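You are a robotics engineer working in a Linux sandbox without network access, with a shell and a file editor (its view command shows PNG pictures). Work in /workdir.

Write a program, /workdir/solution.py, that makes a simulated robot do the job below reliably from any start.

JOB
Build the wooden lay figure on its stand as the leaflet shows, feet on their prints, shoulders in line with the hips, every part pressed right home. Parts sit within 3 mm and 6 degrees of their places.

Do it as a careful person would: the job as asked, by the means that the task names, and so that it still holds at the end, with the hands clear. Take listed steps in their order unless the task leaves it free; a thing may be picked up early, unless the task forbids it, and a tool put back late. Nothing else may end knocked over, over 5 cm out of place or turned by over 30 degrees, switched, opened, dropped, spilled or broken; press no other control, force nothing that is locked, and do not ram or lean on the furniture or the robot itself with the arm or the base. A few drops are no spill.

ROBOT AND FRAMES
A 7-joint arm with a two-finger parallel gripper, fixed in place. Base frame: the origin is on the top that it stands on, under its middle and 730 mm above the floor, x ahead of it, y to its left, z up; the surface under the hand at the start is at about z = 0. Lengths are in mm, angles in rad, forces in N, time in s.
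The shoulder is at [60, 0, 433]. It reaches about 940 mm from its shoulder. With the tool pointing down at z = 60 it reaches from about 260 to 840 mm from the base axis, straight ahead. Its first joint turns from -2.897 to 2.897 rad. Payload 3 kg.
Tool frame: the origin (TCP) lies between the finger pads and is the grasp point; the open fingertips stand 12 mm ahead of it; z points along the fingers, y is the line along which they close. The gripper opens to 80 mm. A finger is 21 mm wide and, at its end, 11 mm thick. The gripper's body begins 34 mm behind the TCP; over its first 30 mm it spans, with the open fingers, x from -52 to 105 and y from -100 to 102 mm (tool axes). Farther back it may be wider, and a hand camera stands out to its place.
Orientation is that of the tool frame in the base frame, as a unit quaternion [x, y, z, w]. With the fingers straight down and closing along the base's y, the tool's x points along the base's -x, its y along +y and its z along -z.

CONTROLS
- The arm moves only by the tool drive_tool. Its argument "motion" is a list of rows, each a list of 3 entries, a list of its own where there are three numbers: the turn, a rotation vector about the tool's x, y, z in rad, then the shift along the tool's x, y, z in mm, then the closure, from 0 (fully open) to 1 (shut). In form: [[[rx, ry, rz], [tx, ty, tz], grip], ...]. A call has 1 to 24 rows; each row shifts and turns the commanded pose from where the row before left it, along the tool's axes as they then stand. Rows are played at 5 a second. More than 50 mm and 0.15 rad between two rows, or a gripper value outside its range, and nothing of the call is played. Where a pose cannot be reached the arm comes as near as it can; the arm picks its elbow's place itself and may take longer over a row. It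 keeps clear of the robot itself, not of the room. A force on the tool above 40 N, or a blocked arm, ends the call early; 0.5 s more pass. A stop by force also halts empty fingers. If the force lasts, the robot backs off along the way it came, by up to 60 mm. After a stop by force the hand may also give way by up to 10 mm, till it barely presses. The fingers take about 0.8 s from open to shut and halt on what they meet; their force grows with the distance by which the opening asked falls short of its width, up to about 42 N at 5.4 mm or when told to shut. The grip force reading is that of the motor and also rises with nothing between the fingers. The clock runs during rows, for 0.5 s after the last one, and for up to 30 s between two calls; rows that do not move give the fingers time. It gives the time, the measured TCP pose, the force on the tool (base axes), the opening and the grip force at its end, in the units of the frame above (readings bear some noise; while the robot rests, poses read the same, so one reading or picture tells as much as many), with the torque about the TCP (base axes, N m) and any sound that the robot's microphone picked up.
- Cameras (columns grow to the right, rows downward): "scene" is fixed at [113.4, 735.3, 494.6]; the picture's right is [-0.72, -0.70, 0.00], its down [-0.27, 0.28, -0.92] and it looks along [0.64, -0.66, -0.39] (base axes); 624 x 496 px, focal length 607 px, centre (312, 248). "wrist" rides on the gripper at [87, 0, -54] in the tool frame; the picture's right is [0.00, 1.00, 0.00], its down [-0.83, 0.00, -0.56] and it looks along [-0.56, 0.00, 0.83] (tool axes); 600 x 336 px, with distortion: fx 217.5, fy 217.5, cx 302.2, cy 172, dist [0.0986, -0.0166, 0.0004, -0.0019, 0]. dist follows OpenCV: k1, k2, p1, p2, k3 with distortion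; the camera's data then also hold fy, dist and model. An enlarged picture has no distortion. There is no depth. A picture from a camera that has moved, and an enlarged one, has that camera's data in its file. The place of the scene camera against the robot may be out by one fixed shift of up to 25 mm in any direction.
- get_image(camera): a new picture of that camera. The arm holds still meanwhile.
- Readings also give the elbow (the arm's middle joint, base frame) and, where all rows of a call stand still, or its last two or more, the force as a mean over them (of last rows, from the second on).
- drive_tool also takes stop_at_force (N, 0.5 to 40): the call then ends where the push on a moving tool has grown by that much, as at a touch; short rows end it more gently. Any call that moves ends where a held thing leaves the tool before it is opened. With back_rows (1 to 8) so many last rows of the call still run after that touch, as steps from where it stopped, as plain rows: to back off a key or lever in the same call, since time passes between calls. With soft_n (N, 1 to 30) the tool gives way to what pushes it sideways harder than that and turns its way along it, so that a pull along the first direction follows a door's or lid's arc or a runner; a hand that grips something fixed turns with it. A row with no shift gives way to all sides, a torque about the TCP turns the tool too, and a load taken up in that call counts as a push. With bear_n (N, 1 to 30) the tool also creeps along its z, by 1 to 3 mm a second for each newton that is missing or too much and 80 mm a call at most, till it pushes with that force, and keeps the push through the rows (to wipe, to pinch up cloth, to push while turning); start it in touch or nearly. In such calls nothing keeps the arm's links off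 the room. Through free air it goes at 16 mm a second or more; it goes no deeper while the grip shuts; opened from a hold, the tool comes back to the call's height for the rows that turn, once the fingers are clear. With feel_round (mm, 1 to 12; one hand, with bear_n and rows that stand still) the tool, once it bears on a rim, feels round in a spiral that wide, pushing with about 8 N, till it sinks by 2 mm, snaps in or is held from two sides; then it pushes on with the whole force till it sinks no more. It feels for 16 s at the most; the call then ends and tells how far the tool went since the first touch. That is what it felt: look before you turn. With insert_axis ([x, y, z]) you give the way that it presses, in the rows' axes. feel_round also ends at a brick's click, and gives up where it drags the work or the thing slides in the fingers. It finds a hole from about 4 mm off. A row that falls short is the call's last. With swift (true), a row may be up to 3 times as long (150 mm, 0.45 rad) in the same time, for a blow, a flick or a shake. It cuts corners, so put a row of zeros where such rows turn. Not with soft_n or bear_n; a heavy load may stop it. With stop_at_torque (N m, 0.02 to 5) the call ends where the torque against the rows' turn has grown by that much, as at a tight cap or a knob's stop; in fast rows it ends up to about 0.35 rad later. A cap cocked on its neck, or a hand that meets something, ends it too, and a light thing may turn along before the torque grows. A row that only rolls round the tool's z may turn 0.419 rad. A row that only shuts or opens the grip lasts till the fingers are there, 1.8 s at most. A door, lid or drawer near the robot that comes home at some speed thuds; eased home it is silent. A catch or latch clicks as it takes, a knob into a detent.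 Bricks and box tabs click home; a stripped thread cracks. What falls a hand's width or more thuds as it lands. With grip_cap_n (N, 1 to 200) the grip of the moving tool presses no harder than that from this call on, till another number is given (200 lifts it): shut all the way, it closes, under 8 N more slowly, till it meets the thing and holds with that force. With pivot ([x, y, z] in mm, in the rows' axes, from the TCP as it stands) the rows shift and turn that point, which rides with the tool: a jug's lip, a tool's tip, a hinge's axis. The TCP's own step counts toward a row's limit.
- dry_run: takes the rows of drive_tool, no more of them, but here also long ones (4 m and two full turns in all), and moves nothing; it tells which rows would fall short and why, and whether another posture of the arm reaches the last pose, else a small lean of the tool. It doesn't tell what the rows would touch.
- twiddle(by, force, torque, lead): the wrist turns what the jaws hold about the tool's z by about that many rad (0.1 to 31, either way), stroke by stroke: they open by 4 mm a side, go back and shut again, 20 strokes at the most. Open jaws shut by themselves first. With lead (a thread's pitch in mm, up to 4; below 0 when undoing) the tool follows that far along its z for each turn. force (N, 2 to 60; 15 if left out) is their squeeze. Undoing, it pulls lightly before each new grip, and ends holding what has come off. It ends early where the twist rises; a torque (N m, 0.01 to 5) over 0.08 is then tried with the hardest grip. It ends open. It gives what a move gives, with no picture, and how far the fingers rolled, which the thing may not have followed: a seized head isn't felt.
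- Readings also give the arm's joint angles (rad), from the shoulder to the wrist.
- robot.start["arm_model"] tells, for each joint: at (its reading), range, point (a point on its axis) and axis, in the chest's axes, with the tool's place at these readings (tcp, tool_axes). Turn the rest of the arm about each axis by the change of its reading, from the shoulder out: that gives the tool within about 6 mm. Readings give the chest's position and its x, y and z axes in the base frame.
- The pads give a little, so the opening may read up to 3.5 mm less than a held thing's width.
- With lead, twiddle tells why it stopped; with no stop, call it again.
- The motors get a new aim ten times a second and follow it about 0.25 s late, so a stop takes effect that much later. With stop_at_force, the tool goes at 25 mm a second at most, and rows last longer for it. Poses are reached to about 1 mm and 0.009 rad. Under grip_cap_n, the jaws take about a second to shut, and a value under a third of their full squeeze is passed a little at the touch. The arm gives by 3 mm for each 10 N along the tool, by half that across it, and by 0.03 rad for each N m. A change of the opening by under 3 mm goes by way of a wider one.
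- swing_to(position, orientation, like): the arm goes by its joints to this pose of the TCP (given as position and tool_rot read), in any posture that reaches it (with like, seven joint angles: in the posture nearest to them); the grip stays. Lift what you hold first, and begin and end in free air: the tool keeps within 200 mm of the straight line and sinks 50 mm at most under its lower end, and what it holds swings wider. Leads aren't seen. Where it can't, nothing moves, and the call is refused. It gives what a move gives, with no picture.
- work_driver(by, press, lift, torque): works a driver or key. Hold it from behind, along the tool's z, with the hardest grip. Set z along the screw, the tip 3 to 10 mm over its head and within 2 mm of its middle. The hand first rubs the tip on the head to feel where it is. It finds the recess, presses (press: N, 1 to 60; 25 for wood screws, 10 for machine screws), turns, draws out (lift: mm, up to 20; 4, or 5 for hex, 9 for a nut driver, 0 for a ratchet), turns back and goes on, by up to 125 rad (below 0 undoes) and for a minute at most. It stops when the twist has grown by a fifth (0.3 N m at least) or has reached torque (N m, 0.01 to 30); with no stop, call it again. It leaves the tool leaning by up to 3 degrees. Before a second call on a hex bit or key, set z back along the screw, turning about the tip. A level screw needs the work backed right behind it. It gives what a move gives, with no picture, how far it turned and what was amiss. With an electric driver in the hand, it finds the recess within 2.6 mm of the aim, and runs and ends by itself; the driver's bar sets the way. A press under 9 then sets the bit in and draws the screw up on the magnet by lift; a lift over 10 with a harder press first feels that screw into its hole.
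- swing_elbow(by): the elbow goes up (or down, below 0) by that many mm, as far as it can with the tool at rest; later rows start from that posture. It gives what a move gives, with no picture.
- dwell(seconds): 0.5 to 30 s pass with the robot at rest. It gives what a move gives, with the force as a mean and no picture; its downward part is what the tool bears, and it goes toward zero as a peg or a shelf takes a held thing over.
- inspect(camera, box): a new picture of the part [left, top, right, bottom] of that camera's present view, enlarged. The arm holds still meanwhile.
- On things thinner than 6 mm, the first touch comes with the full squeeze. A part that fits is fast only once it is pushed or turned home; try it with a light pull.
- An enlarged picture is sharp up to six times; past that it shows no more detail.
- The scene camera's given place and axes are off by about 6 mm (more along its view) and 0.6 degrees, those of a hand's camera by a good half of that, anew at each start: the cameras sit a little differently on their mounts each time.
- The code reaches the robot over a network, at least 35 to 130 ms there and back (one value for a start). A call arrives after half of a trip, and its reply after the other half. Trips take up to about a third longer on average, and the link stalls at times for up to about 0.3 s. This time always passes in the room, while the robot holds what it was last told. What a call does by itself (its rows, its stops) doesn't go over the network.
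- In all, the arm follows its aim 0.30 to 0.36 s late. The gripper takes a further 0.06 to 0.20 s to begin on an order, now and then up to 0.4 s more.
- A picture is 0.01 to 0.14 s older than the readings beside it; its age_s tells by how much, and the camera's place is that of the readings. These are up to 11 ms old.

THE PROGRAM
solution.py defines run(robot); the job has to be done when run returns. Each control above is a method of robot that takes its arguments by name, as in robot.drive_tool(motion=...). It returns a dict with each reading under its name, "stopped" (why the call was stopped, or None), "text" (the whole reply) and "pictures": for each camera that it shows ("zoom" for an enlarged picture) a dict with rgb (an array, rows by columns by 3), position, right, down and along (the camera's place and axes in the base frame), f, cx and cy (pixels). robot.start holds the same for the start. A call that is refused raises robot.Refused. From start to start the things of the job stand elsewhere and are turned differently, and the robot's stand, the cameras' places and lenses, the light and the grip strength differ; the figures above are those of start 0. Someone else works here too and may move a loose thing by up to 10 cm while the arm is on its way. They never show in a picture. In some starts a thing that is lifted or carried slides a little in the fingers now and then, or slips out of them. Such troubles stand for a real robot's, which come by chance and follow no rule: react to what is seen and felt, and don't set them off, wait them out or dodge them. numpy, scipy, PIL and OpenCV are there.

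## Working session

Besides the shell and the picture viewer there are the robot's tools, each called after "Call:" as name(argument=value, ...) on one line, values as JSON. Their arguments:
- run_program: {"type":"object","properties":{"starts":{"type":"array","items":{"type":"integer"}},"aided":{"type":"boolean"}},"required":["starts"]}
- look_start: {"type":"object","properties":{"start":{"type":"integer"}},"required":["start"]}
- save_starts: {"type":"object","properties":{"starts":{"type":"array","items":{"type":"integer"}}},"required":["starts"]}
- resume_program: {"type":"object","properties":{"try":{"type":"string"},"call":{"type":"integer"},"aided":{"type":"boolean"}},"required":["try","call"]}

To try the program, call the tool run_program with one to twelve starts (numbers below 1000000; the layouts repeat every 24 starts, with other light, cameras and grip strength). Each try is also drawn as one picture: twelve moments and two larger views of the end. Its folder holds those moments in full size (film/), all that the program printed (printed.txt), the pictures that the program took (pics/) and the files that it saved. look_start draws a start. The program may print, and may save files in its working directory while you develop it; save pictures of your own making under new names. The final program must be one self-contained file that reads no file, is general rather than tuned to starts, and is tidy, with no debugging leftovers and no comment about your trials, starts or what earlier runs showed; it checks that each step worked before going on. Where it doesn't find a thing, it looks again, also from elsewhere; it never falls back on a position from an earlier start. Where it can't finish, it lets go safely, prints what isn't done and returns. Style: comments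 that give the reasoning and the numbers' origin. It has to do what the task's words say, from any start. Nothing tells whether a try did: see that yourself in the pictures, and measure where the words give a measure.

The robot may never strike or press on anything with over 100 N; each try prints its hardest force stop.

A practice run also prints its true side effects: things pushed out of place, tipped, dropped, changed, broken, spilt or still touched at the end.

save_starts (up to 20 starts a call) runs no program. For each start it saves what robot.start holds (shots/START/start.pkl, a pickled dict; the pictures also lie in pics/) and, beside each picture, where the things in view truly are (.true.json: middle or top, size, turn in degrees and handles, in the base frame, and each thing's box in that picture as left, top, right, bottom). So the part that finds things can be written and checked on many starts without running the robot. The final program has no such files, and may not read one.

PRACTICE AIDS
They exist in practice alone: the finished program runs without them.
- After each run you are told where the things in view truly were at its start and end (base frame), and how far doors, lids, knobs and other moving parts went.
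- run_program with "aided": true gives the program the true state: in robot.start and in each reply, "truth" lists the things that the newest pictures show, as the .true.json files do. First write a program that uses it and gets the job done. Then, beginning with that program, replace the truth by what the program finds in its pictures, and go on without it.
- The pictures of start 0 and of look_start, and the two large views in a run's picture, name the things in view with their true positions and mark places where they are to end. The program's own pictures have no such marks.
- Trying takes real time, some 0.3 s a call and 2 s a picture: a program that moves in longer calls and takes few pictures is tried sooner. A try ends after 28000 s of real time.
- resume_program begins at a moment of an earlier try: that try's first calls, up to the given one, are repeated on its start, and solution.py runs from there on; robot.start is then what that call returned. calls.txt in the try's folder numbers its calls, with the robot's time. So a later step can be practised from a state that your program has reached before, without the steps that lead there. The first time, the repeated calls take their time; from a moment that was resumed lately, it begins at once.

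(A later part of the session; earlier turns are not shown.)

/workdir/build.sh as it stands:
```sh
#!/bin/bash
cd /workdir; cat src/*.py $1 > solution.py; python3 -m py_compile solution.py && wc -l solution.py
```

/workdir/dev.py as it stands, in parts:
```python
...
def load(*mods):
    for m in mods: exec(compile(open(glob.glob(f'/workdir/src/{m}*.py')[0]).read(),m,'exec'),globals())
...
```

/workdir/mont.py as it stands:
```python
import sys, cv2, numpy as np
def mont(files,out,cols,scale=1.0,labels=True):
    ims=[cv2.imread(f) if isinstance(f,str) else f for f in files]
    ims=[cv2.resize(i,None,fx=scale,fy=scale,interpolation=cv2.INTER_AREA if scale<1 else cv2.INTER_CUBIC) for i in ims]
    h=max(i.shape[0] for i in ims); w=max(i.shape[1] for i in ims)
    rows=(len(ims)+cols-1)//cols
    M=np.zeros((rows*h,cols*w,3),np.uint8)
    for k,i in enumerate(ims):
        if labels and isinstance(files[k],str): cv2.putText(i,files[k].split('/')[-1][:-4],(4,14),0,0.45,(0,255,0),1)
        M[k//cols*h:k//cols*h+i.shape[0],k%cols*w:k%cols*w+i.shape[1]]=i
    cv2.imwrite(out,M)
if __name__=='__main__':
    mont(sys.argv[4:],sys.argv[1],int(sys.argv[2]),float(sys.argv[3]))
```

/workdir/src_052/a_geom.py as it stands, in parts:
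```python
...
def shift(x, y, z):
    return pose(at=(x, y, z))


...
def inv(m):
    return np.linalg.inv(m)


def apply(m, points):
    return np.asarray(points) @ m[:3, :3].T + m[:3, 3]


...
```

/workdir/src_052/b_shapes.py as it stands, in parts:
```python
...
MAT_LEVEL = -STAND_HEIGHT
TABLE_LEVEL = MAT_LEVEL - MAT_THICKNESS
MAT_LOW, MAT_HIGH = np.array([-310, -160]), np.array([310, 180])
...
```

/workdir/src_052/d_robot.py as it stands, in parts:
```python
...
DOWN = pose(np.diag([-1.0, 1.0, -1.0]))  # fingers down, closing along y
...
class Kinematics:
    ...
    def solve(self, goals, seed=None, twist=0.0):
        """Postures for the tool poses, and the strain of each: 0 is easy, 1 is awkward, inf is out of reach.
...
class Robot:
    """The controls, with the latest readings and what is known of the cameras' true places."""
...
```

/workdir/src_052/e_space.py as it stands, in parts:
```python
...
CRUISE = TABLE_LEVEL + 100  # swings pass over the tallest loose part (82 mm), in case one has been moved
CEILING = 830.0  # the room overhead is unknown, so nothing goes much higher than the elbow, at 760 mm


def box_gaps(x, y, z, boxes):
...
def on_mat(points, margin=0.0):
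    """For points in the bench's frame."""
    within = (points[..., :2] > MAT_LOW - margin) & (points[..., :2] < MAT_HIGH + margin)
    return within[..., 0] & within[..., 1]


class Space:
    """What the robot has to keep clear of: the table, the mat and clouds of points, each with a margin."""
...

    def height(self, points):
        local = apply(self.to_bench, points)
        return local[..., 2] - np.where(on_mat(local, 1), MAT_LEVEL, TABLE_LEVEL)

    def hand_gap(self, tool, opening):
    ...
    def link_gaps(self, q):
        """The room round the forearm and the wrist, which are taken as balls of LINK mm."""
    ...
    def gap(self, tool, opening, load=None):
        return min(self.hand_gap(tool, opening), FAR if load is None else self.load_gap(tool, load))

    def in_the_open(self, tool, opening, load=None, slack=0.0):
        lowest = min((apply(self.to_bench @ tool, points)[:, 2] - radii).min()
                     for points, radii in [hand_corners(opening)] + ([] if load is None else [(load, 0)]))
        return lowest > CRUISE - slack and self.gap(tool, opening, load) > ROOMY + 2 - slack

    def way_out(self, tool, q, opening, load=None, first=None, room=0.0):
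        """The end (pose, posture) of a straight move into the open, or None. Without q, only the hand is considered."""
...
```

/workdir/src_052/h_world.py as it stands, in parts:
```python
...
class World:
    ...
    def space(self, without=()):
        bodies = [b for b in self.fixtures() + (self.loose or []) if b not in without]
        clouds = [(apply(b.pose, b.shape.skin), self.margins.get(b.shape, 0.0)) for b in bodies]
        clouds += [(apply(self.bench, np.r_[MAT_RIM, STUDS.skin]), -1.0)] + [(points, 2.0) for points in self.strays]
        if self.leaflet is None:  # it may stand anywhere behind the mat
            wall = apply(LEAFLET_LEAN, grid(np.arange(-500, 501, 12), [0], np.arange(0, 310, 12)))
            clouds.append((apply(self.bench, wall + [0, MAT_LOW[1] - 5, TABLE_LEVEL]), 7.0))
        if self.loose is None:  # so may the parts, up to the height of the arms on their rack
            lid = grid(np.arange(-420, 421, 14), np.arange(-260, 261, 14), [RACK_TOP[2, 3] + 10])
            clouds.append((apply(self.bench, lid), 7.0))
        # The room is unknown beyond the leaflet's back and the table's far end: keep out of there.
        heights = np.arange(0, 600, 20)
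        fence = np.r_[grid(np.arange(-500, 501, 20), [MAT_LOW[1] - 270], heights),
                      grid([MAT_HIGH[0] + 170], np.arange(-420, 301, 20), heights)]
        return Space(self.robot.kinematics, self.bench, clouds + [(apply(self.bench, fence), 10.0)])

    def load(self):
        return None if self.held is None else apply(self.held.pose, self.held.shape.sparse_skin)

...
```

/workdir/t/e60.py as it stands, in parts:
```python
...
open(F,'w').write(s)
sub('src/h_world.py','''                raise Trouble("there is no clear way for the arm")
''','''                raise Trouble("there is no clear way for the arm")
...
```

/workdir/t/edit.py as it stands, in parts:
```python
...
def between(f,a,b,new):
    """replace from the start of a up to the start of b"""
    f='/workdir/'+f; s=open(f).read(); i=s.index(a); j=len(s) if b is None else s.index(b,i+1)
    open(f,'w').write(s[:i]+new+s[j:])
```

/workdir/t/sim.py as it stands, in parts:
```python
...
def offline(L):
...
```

```bash
cd /workdir && cat > t/s1.py <<'E'
from dev import *
import json,glob,pickle
# hand start in the bench frame, for all runs with logs and all saved starts
rows=[]
seen=set()
for f in sorted(glob.glob('runs/*_start*/pics/000_wrist.json')):
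    s=int(f.split('/')[1].split('start')[1])
    if s in seen: continue
    d=json.load(open(f)); seen.add(s); rows.append((s%24,s,np.round(d['position'])))
rows.sort(key=lambda r:r[:2])
from itertools import groupby
for L,g in groupby(rows,key=lambda r:r[0]): print(L,' '.join('%d:%d,%d,%d'%(s,*p) for _,s,p in list(g)[:9]))
E
./py t/s1.py; sed -n 1,40p t/sim.py
```

```text
0 0:390,93,383 120:468,15,307 144:398,-33,356 1008:390,83,375 1032:343,-224,332
1 121:300,294,342 145:398,1,311 1009:400,0,377 1033:325,258,308
2 98:403,73,357 122:37,495,309 146:29,480,361 170:-133,407,360 1010:-83,398,364 1034:90,510,324
3 99:291,-305,323 123:294,-299,362 147:252,335,379 1011:270,304,347 1035:184,297,398
4 100:227,308,338 124:45,449,340 148:249,411,364 1012:354,318,329 1036:284,313,329
5 101:-15,540,401 125:362,1,405 1013:398,-34,407 1037:264,305,404
6 6:227,340,359 102:459,121,320 126:439,-20,314 1014:378,144,329
7 103:244,355,312 127:149,321,398 151:222,374,359 1015:344,-225,370 1039:372,158,391
8 104:378,-144,373 128:334,132,350 152:162,399,392 176:422,232,367 200:364,232,390 608:410,255,302 1016:397,-92,349 1040:372,-160,373
9 9:398,10,313 105:280,410,361 129:397,24,342 1017:391,80,339 1041:379,-136,391
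10 10:367,330,366 106:398,-14,314 130:413,156,364 154:363,-186,372 1018:207,392,330 1042:374,-151,355
11 107:381,28,377 131:412,38,338 1019:447,153,362 1043:352,152,327
12 12:118,391,370 108:201,358,400 132:259,374,346 1020:-59,532,373 1044:114,382,345
13 13:342,113,310 133:376,315,386 157:382,123,341 1021:189,330,319 1045:317,-277,407
14 110:371,324,355 134:472,14,344 1022:397,-14,332 1046:306,378,372
15 135:256,344,378 1023:-22,507,347
16 136:394,-69,358 1024:426,223,378
17 113:194,425,377 137:80,407,400 161:430,16,406 1001:251,347,323 1025:234,366,379
18 18:284,-266,370 138:321,-265,366 1002:427,9,371 1026:405,269,350
19 139:426,223,311 1003:408,118,312 1027:380,233,356
20 20:396,284,343 140:287,311,330 164:399,-11,408 1004:247,447,315
21 21:296,-231,383 141:397,44,339 165:27,-503,307 1005:394,60,362 1029:387,-107,372
22 22:297,257,324 142:265,332,402 1006:442,182,350 1030:545,-233,307
23 23:290,288,306 1007:398,-13,353 1031:227,371,358
from dev import *
import os
class C: pass
def offline(L):
    c=C(); c.start=pickle.load(open(f'shots/{L}/start.pkl','rb')); c.start.setdefault('stopped',None); c.start.setdefault('text','')
    w=World(Robot(c)); T=truth_of(L); nm=lambda t:t['name'].split()[-1].replace('ball','waist').replace('piece','neck')
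    st=([t for t in T if nm(t)=='stand']+[dict(t,centre=apply(shift(*t['centre'])@turn(np.radians(t['yaw']-180)*EZ),[0,-10,0])) for t in T if nm(t)=='mat'])[0]; w.bench=shift(*st['centre'][:2],28)@turn(np.radians(st['yaw']-180)*EZ)
    w.stand=w.bench
    lf=([t for t in T if nm(t)=='leaflet']+[dict(centre=apply(w.bench,[0,-301,0]),yaw=st['yaw'])])[0]; w.leaflet=shift(*lf['centre'][:2],0)@turn(np.radians(lf['yaw']-180)*EZ)@shift(0,96.5,0)
    w.table=np.array([[-710,-480],[440,220.]])
    if os.path.exists(f't/parts{L}.pkl'): w.loose=[Part(k,p) for k,p in pickle.load(open(f't/parts{L}.pkl','rb'))]
    else:
        w.loose=[]
        for t in T:
            k=nm(t)
            if k not in SHAPES: continue
            if k=='arm':
                if t['tilt']<10: w.loose.append(Part(k,min((w.bench@s for s in RACK_SLOTS),key=lambda p:norm(p[:3,3]-t['centre']))))
                else: w.loose.append(Part(k,shift(*t['centre'])@turn(np.radians(t['yaw'])*EZ)@turn(np.pi/2*EX)@shift(*-SHAPES[k].centre)))
            else: w.loose.append(Part(k,shift(*t['centre'])@turn(np.radians(t['yaw']-180)*EZ)@shift(*-SHAPES[k].centre)))
    return w
def desc(m):
    if not np.isfinite(m.cost): return 'NONE'
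    tl=lambda s:np.degrees(np.arccos(np.clip(-s.tool[2,2],-1,1)))
    return '%.1f w%.0f c%d,%d t%d>%d'%(m.cost,m.width,m.contact[0],m.contact[2],tl(m.take),tl(m.leave))
def advance(w,kind):
    for k,homes in STEPS:
        if k==kind: break
        w.built+=[(k,h) for h in homes]; w.loose=[p for p in w.loose if p.kind!=k]
def topview(w,extra=(),k=.62):
    sp=w.space(); P=sp.columns.T; im=np.zeros((int(1150*k),int(950*k),3),np.uint8)
    f=lambda p:np.clip(np.c_[(p[:,0]-50)*k,(750-p[:,1])*k].astype(int),0,[im.shape[1]-1,im.shape[0]-1])
    P=P[np.argsort(P[:,2])]; c=cv2.applyColorMap(np.clip(P[:,2]*.8+30,0,255).astype(np.uint8)[:,None],cv2.COLORMAP_TURBO)[:,0]
    u=f(P); im[u[:,1],u[:,0]]=c
    for p in w.loose: cv2.putText(im,p.kind,tuple((f(p.middle()[None])[0]+[8,-8]).tolist()),0,.4,(255,255,255))
    for e in extra:
        for q in f(e): cv2.circle(im,tuple(q.tolist()),1,(255,0,255))
    return im
if __name__=='__main__':
  for L in map(int,sys.argv[1:]):
```

```bash
cd /workdir && cat dev.py | head -20; cat > t/s2.py <<'E'
from t.sim import *
c=C(); c.start=pickle.load(open('shots/1045/start.pkl','rb'))
w=World(Robot(c)); w.bench=w.stand=shift(480,100,28); R=w.robot
sp=w.space()
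tool,q=R.tool,R.q
for dz in (0,65,105,145,200):
    t=shift(0,0,dz)@tool; qq=R.kinematics.solve(t,q)[0][0]
    o1=sp.way_out(t,qq,80); o2=sp.way_out(t,None,80)
    print(dz,'gap %.1f'%sp.gap(t,80),'links',sp.link_gaps(qq[None]),o1 and np.round((o1[0]-t)[:3,3]),o2 and np.round((o2[0]-t)[:3,3]))
for dy in range(0,200,20):
    t=shift(0,dy,0)@tool; qq=R.kinematics.solve(t,q)[0][0]
    print('dy',dy,'gap %.1f'%sp.gap(t,80),'links',sp.link_gaps(qq[None]),sp.in_the_open(t,80))
E
./py t/s2.py
```

```text
import pickle,glob,sys,time
def load(*mods):
    for m in mods: exec(compile(open(glob.glob(f'/workdir/src/{m}*.py')[0]).read(),m,'exec'),globals())
load(*[f[len('/workdir/src/'):][:2] for f in sorted(glob.glob('/workdir/src/*.py'))])
np.set_printoptions(suppress=True,precision=2,linewidth=170)
from mont import mont
def campose(p):
    U,_,V=np.linalg.svd(np.c_[p['right'],p['down'],p['along']]); return pose(U@V,p['position'])
MOUNT0=pose(Rotation.from_euler('ZYX',[90,0,-34.2],degrees=True).as_matrix(),[87,0,-54])
def logviews(run,mount=MOUNT0,sfix=np.eye(4)):
    out=[]
    for l in pickle.load(open(glob.glob(f'/workdir/runs/{run}*/log.pkl')[0],'rb')):
        C=campose(l['pic']); tool=l['pose'].copy()
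        if l['cam']=='wrist': tool[:3,:3]=C[:3,:3]@MOUNT0[:3,:3].T; C=tool@mount
        else: C=C@sfix
        v=View(l['cam'],l['pic'],C,tool,l['w']); v.tag=l['tag']; out.append(v)
    return out
def overlay(view,bodies,others=(),k=2,most=400):
    im=cv2.resize(view.rgb[:,:,::-1].copy(),None,fx=k,fy=k,interpolation=cv2.INTER_CUBIC)
    for b in bodies:
0 gap -53.7 links [-22.4] None None
65 gap -57.5 links [-19.36] [88. 88. 87.] [ 42. -42. 205.]
105 gap -57.5 links [3.65] [ 60. -60. 144.] [ 36. -36. 178.]
145 gap -57.5 links [30.] [ 44. -44. 106.] [ 42.   0. 149.]
200 gap -32.4 links [30.] [54. 54. 53.] [  0.   0. 102.]
dy 0 gap -53.7 links [-22.4] False
dy 20 gap -44.3 links [-2.54] False
dy 40 gap -25.6 links [14.99] False
dy 60 gap -6.1 links [30.] False
dy 80 gap 13.7 links [30.] False
dy 100 gap 30.0 links [30.] True
dy 120 gap 30.0 links [30.] True
dy 140 gap 30.0 links [30.] True
dy 160 gap 30.0 links [30.] True
dy 180 gap 30.0 links [30.] True
```

```bash
cd /workdir && cp -r src src_056 && grep -n "\.height(" src/*.py; nproc; python3 - <<'E'
from t.edit import *
import inspect,t.edit
print(inspect.getsource(t.edit))
E
```

```text
src/e_space.py:75:        return min(gaps.min(initial=FAR), (self.height(apply(tool, corners)) - radii).min() + 1.5)
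src/e_space.py:81:        return min((gaps - self.margins[np.minimum(k, len(self.margins) - 1)]).min(), self.height(points).min(), FAR)
src/e_space.py:88:        gaps = np.minimum(gaps - np.r_[self.margins, 0][k], self.height(balls)).min(1) - LINK
src/i_plan.py:66:        sane = (down > -0.2) & (askew < 0.55) & (self.space.height(tools[:, :3, 3] - 180 * tools[:, :3, 2]) > 60)
2
def sub(f,a,b,n=1):
    f='/workdir/'+f; s=open(f).read(); assert s.count(a)>=1,(f,a)
    assert n!=1 or s.count(a)==1,(f,a,s.count(a))
    open(f,'w').write(s.replace(a,b))
def between(f,a,b,new):
    """replace from the start of a up to the start of b"""
    f='/workdir/'+f; s=open(f).read(); i=s.index(a); j=len(s) if b is None else s.index(b,i+1)
    open(f,'w').write(s[:i]+new+s[j:])
```

```bash
cd /workdir && python3 - <<'E'
from t.edit import *
sub('src/e_space.py','''CEILING = 830.0  # the room overhead is unknown, so nothing goes much higher than the elbow, at 760 mm
''','''CEILING = 830.0  # the room overhead is unknown, so nothing goes much higher than the elbow, at 760 mm
BACK_LIMIT, FAR_LIMIT = MAT_LOW[1] - 260, MAT_HIGH[0] + 160  # so it is behind the leaflet and past the table's far end
''')
sub('src/e_space.py','''    def height(self, points):
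        local = apply(self.to_bench, points)
        return local[..., 2] - np.where(on_mat(local, 1), MAT_LEVEL, TABLE_LEVEL)
''','''    def inset(self, points):
        """How far points are above the table or the mat, and within the limits. Going farther out is always worse."""
        local = apply(self.to_bench, points)
        height = local[..., 2] - np.where(on_mat(local, 1), MAT_LEVEL, TABLE_LEVEL)
        return np.minimum(height, np.minimum(local[..., 1] - BACK_LIMIT, FAR_LIMIT - local[..., 0]))
''')
sub('src/e_space.py','self.height(','self.inset(',3)
sub('src/i_plan.py','self.space.height(','self.space.inset(')
between('src/h_world.py','''        # The room is unknown beyond the leaflet's back''','''
    def load(self):''','''        return Space(self.robot.kinematics, self.bench, clouds)
''')
E
sed -n 28,48p src/e_space.py; sed -n 42,60p src/h_world.py; sed -n 60,70p src/i_plan.py; ./py t/s2.py
cat > t/s3.py <<'E'
from t.sim import *
# the first moves from a hand that starts near the back limit, in every layout
for L in range(24):
    w=offline(L); w.leaflet=w.loose=None; R=w.robot; K=R.kinematics; o=[]
    for rel in (-385,-350,-320,-280):
      for z in (250,300,355):
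        ps=[shift(490*np.cos(a),490*np.sin(a),z)@DOWN for a in np.linspace(-2,1.2,900)]
        ps=[p for p in ps if apply(inv(w.bench),p[:3,3])[0]>-420]
        t=min(ps,key=lambda p:abs(apply(inv(w.bench),p[:3,3])[1]-rel))
        q=K.solve(t)[0][0]; sp=w.space(); ys=[]; n=0
        y0=apply(inv(w.bench),t[:3,3])[1]
        while not sp.in_the_open(t,80,slack=4) and n<4:
            out=sp.way_out(t,q,80) or sp.way_out(t,None,80); t=out[0] if out else shift(0,0,40)@t; q=K.solve(t,q)[0][0]; n+=1
        p=apply(inv(w.bench),t[:3,3]); o.append('%s%d:%+d,%d'%('!' if p[1]<y0-3 or n>3 else '',n,p[1]-y0,t[2,3]))
    print(L,' '.join(o),flush=True)
E
time ./py t/s3.py
```

```text
        gaps = np.minimum(gaps, np.sqrt(x * x + (y - middle) ** 2 + (z - back) ** 2) - radius)
    return gaps


@cache
def hand_corners(opening):
    """The hand's outermost points, and how far it reaches round each."""
    finger = FINGER_BOXES + [0, opening / 2, 0]
    corners = np.concatenate([grid(*corners.T) for corners in (*finger, *finger * [1, -1, 1], *BULK_BOXES)])
    return np.r_[corners, BULK_CENTRES], np.r_[np.zeros(len(corners)), BULK_RADII]


def on_mat(points, margin=0.0):
    """For points in the bench's frame."""
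    within = (points[..., :2] > MAT_LOW - margin) & (points[..., :2] < MAT_HIGH + margin)
    return within[..., 0] & within[..., 1]


class Space:
    """What the robot has to keep clear of: the table, the mat and clouds of points, each with a margin."""

        """The level of the disc, the mat or the table under points in the bench's frame."""
        on_disc = norm((points - apply(inv(self.bench), self.stand[:3, 3]))[..., :2]) < 57
        return np.where(on_disc, 0, np.where(on_mat(points), MAT_LEVEL, TABLE_LEVEL))

    def space(self, without=()):
        bodies = [b for b in self.fixtures() + (self.loose or []) if b not in without]
        clouds = [(apply(b.pose, b.shape.skin), self.margins.get(b.shape, 0.0)) for b in bodies]
        clouds += [(apply(self.bench, np.r_[MAT_RIM, STUDS.skin]), -1.0)] + [(points, 2.0) for points in self.strays]
        if self.leaflet is None:  # it may stand anywhere behind the mat
            wall = apply(LEAFLET_LEAN, grid(np.arange(-500, 501, 12), [0], np.arange(0, 310, 12)))
            clouds.append((apply(self.bench, wall + [0, MAT_LOW[1] - 5, TABLE_LEVEL]), 7.0))
        if self.loose is None:  # so may the parts, up to the height of the arms on their rack
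            lid = grid(np.arange(-420, 421, 14), np.arange(-260, 261, 14), [RACK_TOP[2, 3] + 10])
            clouds.append((apply(self.bench, lid), 7.0))
        return Space(self.robot.kinematics, self.bench, clouds)

    def load(self):
        return None if self.held is None else apply(self.held.pose, self.held.shape.sparse_skin)

        self.others = [other for other in world.loose if other is not part]

    def leaning(self, grip):
        """The cost of each place with that grip, from the tool's attitude alone: best upright, with level pads."""
        tools = self.places @ grip
        down, askew = -tools[:, 2, 2], abs(tools[:, 2, 1])
        sane = (down > -0.2) & (askew < 0.55) & (self.space.inset(tools[:, :3, 3] - 180 * tools[:, :3, 2]) > 60)
        return np.where(sane, self.costs + 1.2 * (1 - down) + 2 * askew, np.inf)

    def reach(self, grip, width):
        """Postures and costs for each place; inf where the arm can't get or the hand plainly has no room."""
0 gap -65.4 links [-22.9] [ 82.  82. 198.] [ 82.  82. 198.]
65 gap -65.4 links [-22.9] [  0.  83. 141.] [ 82.  82. 198.]
105 gap -65.4 links [-22.9] [  0.  83. 141.] [ 82.  82. 198.]
145 gap -65.4 links [-22.9] [88. 88. 87.] [ 82.  82. 198.]
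200 gap -65.4 links [-22.9] None [ 82.  82. 198.]
dy 0 gap -65.4 links [-22.9] False
dy 20 gap -45.4 links [-2.9] False
dy 40 gap -25.4 links [14.67] False
dy 60 gap -5.4 links [30.] False
dy 80 gap 14.6 links [30.] False
dy 100 gap 30.0 links [30.] True
dy 120 gap 30.0 links [30.] True
dy 140 gap 30.0 links [30.] True
dy 160 gap 30.0 links [30.] True
dy 180 gap 30.0 links [30.] True
0 1:+90,404 1:+90,454 1:+90,509 1:+56,447 1:+56,497 1:+56,552 1:+25,374 1:+25,424 1:+25,479 1:+0,303 0:+0,300 0:+0,355
1 1:+52,433 1:+52,483 1:+52,538 1:+39,446 1:+39,496 1:+39,551 1:+9,296 1:+11,354 1:+11,409 1:+0,309 0:+0,300 0:+0,355
2 1:+76,435 1:+76,485 1:+76,540 1:+39,446 1:+39,496 1:+39,551 1:+9,296 1:+9,345 1:+9,400 1:+0,309 0:+0,300 0:+0,355
3 1:+90,404 1:+90,454 1:+90,509 1:+56,447 1:+56,497 1:+56,552 1:+25,374 1:+25,424 1:+25,479 !1:-8,291 0:+0,300 0:+0,355
4 1:+76,435 1:+76,485 1:+76,540 1:+39,446 1:+39,496 1:+39,551 1:+11,305 1:+9,344 1:+9,399 1:+0,309 0:+0,300 0:+0,355Traceback (most recent call last):
  File "/workdir/t/s3.py", line 4, in <module>
    w=offline(L); w.leaflet=w.loose=None; R=w.robot; K=R.kinematics; o=[]
  File "/workdir/t/sim.py", line 7, in offline
    st=([t for t in T if nm(t)=='stand']+[dict(t,centre=apply(shift(*t['centre'])@turn(np.radians(t['yaw']-180)*EZ),[0,-10,0])) for t in T if nm(t)=='mat'])[0]; w.bench=shift(*st['centre'][:2],28)@turn(np.radians(st['yaw']-180)*EZ)
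       ~~~~~~~~~~~~~~~~~~~~~~~~~~~~~~~~~~~~~~~~~~~~~~~~~~~~~~~~~~~~~~~~~~~~~~~~~~~~~~~~~~~~~~~~~~~~~~~~~~~~~~~~~~~~~~~~~~~~~~~~~~~~~~~~~~~~~~~~~~~~~~~~~~~~~^^^
IndexError: list index out of range

real	0m6.768s
user	0m6.804s
sys	0m0.080s
```

```bash
cd /workdir && sed -i 's/from t.sim import \*/from t.sim2 import */; s/w=offline(L); w.leaflet/w=real(L); w.leaflet/; s/for L in range(24)/for L in range(5,24)/' t/s3.py && timeout 200 ./py t/s3.py; ./build.sh; python3 t/lint.py; cat src/*.py | cmp - solution.py && echo same; diff final_055.py solution.py; (nohup ./py t/sim2.py $(seq 0 23) > v/sim2_057.txt 2>&1 &)
```

```text
5 1:+76,435 1:+76,485 1:+76,540 1:+39,446 1:+39,496 1:+39,551 1:+9,297 1:+10,354 1:+10,409 1:+0,309 0:+0,300 0:+0,355
6 1:+90,404 1:+90,454 1:+90,509 1:+56,447 1:+56,497 1:+56,552 1:+25,374 1:+25,424 1:+25,479 1:+0,302 0:+0,300 0:+0,355
7 1:+90,404 1:+90,454 1:+90,509 1:+56,447 1:+56,497 1:+56,552 1:+25,374 1:+25,424 1:+25,479 !1:-11,305 0:+0,300 0:+0,355
8 1:+96,345 1:+96,395 1:+90,509 1:+56,447 1:+56,497 1:+56,552 1:+25,374 1:+25,424 1:+25,479 !1:-11,305 0:+0,300 0:+0,355
9 1:+90,404 1:+90,454 1:+90,509 1:+56,447 1:+56,497 1:+56,552 1:+25,374 1:+25,424 1:+25,479 !1:-11,305 0:+0,300 0:+0,355
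10 1:+90,404 1:+90,454 1:+90,509 1:+56,447 1:+56,497 1:+56,552 1:+25,374 1:+25,424 1:+25,479 !1:-11,305 0:+0,300 0:+0,355
11 1:+90,404 1:+90,454 1:+90,509 1:+56,447 1:+56,497 1:+56,552 1:+25,374 1:+25,424 1:+25,479 !1:-8,290 0:+0,300 0:+0,355
12 1:+77,435 1:+77,485 1:+77,540 1:+40,390 1:+40,440 1:+40,495 1:+9,295 1:+9,345 1:+9,400 1:+0,308 0:+0,300 0:+0,355
13 1:+90,404 1:+90,454 1:+90,509 1:+56,447 1:+56,497 1:+56,552 1:+25,374 1:+25,424 1:+25,479 !1:-11,304 0:+0,300 0:+0,355
14 1:+90,404 1:+90,454 1:+90,509 1:+56,447 1:+56,497 1:+56,552 1:+25,374 1:+25,424 1:+25,479 !1:-11,305 0:+0,300 0:+0,355
15 1:+76,435 1:+76,485 1:+76,540 1:+39,446 1:+39,496 1:+39,551 1:+11,305 1:+8,344 1:+8,399 1:+0,309 0:+0,300 0:+0,355
16 1:+90,404 1:+90,454 1:+90,509 1:+56,447 1:+56,497 1:+56,552 1:+25,374 1:+25,424 1:+25,479 !1:-11,305 0:+0,300 0:+0,355
17 1:+56,447 1:+56,497 1:+56,552 1:+39,446 1:+39,496 1:+39,551 1:+12,310 1:+10,350 1:+10,405 1:+0,309 0:+0,300 0:+0,355
18 1:+90,404 1:+90,454 1:+90,509 1:+56,447 1:+56,497 1:+56,552 1:+25,374 1:+25,424 1:+25,479 !1:-11,305 0:+0,300 0:+0,355
19 1:+90,404 1:+90,454 1:+90,509 1:+56,447 1:+56,497 1:+56,552 1:+25,374 1:+25,424 1:+25,479 !1:-11,304 0:+0,300 0:+0,355
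20 1:+96,345 1:+96,395 1:+90,509 1:+56,447 1:+56,497 1:+56,552 1:+25,374 1:+25,424 1:+25,479 !1:-11,305 0:+0,300 0:+0,355
21 1:+76,435 1:+76,485 1:+76,540 1:+39,446 1:+39,496 1:+39,551 1:+9,297 1:+9,346 1:+9,401 1:+0,309 0:+0,300 0:+0,355
22 1:+90,404 1:+90,454 1:+90,509 1:+56,447 1:+56,497 1:+56,552 1:+25,374 1:+25,424 1:+25,479 !1:-11,304 0:+0,300 0:+0,355
23 1:+90,404 1:+90,454 1:+90,509 1:+56,447 1:+56,497 1:+56,552 1:+25,374 1:+25,424 1:+25,479 !1:-11,305 0:+0,300 0:+0,355
2273 solution.py
unused ['run']
2268 def run(robot):
same
810a811
> BACK_LIMIT, FAR_LIMIT = MAT_LOW[1] - 260, MAT_HIGH[0] + 160  # so it is behind the leaflet and past the table's far end
860c861,862
<     def height(self, points):
---
>     def inset(self, points):
>         """How far points are above the table or the mat, and within the limits. Going farther out is always worse."""
862c864,865
<         return local[..., 2] - np.where(on_mat(local, 1), MAT_LEVEL, TABLE_LEVEL)
---
>         height = local[..., 2] - np.where(on_mat(local, 1), MAT_LEVEL, TABLE_LEVEL)
>         return np.minimum(height, np.minimum(local[..., 1] - BACK_LIMIT, FAR_LIMIT - local[..., 0]))
873c876
<         return min(gaps.min(initial=FAR), (self.height(apply(tool, corners)) - radii).min() + 1.5)
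---
>         return min(gaps.min(initial=FAR), (self.inset(apply(tool, corners)) - radii).min() + 1.5)
879c882
<         return min((gaps - self.margins[np.minimum(k, len(self.margins) - 1)]).min(), self.height(points).min(), FAR)
---
>         return min((gaps - self.margins[np.minimum(k, len(self.margins) - 1)]).min(), self.inset(points).min(), FAR)
886c889
<         gaps = np.minimum(gaps - np.r_[self.margins, 0][k], self.height(balls)).min(1) - LINK
---
>         gaps = np.minimum(gaps - np.r_[self.margins, 0][k], self.inset(balls)).min(1) - LINK
1351,1355c1354
<         # The room is unknown beyond the leaflet's back and the table's far end: keep out of there.
<         heights = np.arange(0, 600, 20)
<         fence = np.r_[grid(np.arange(-500, 501, 20), [MAT_LOW[1] - 270], heights),
<                       grid([MAT_HIGH[0] + 170], np.arange(-420, 301, 20), heights)]
<         return Space(self.robot.kinematics, self.bench, clouds + [(apply(self.bench, fence), 10.0)])
---
>         return Space(self.robot.kinematics, self.bench, clouds)
1715c1714
<         sane = (down > -0.2) & (askew < 0.55) & (self.space.height(tools[:, :3, 3] - 180 * tools[:, :3, 2]) > 60)
---
>         sane = (down > -0.2) & (askew < 0.55) & (self.space.inset(tools[:, :3, 3] - 180 * tools[:, :3, 2]) > 60)
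```

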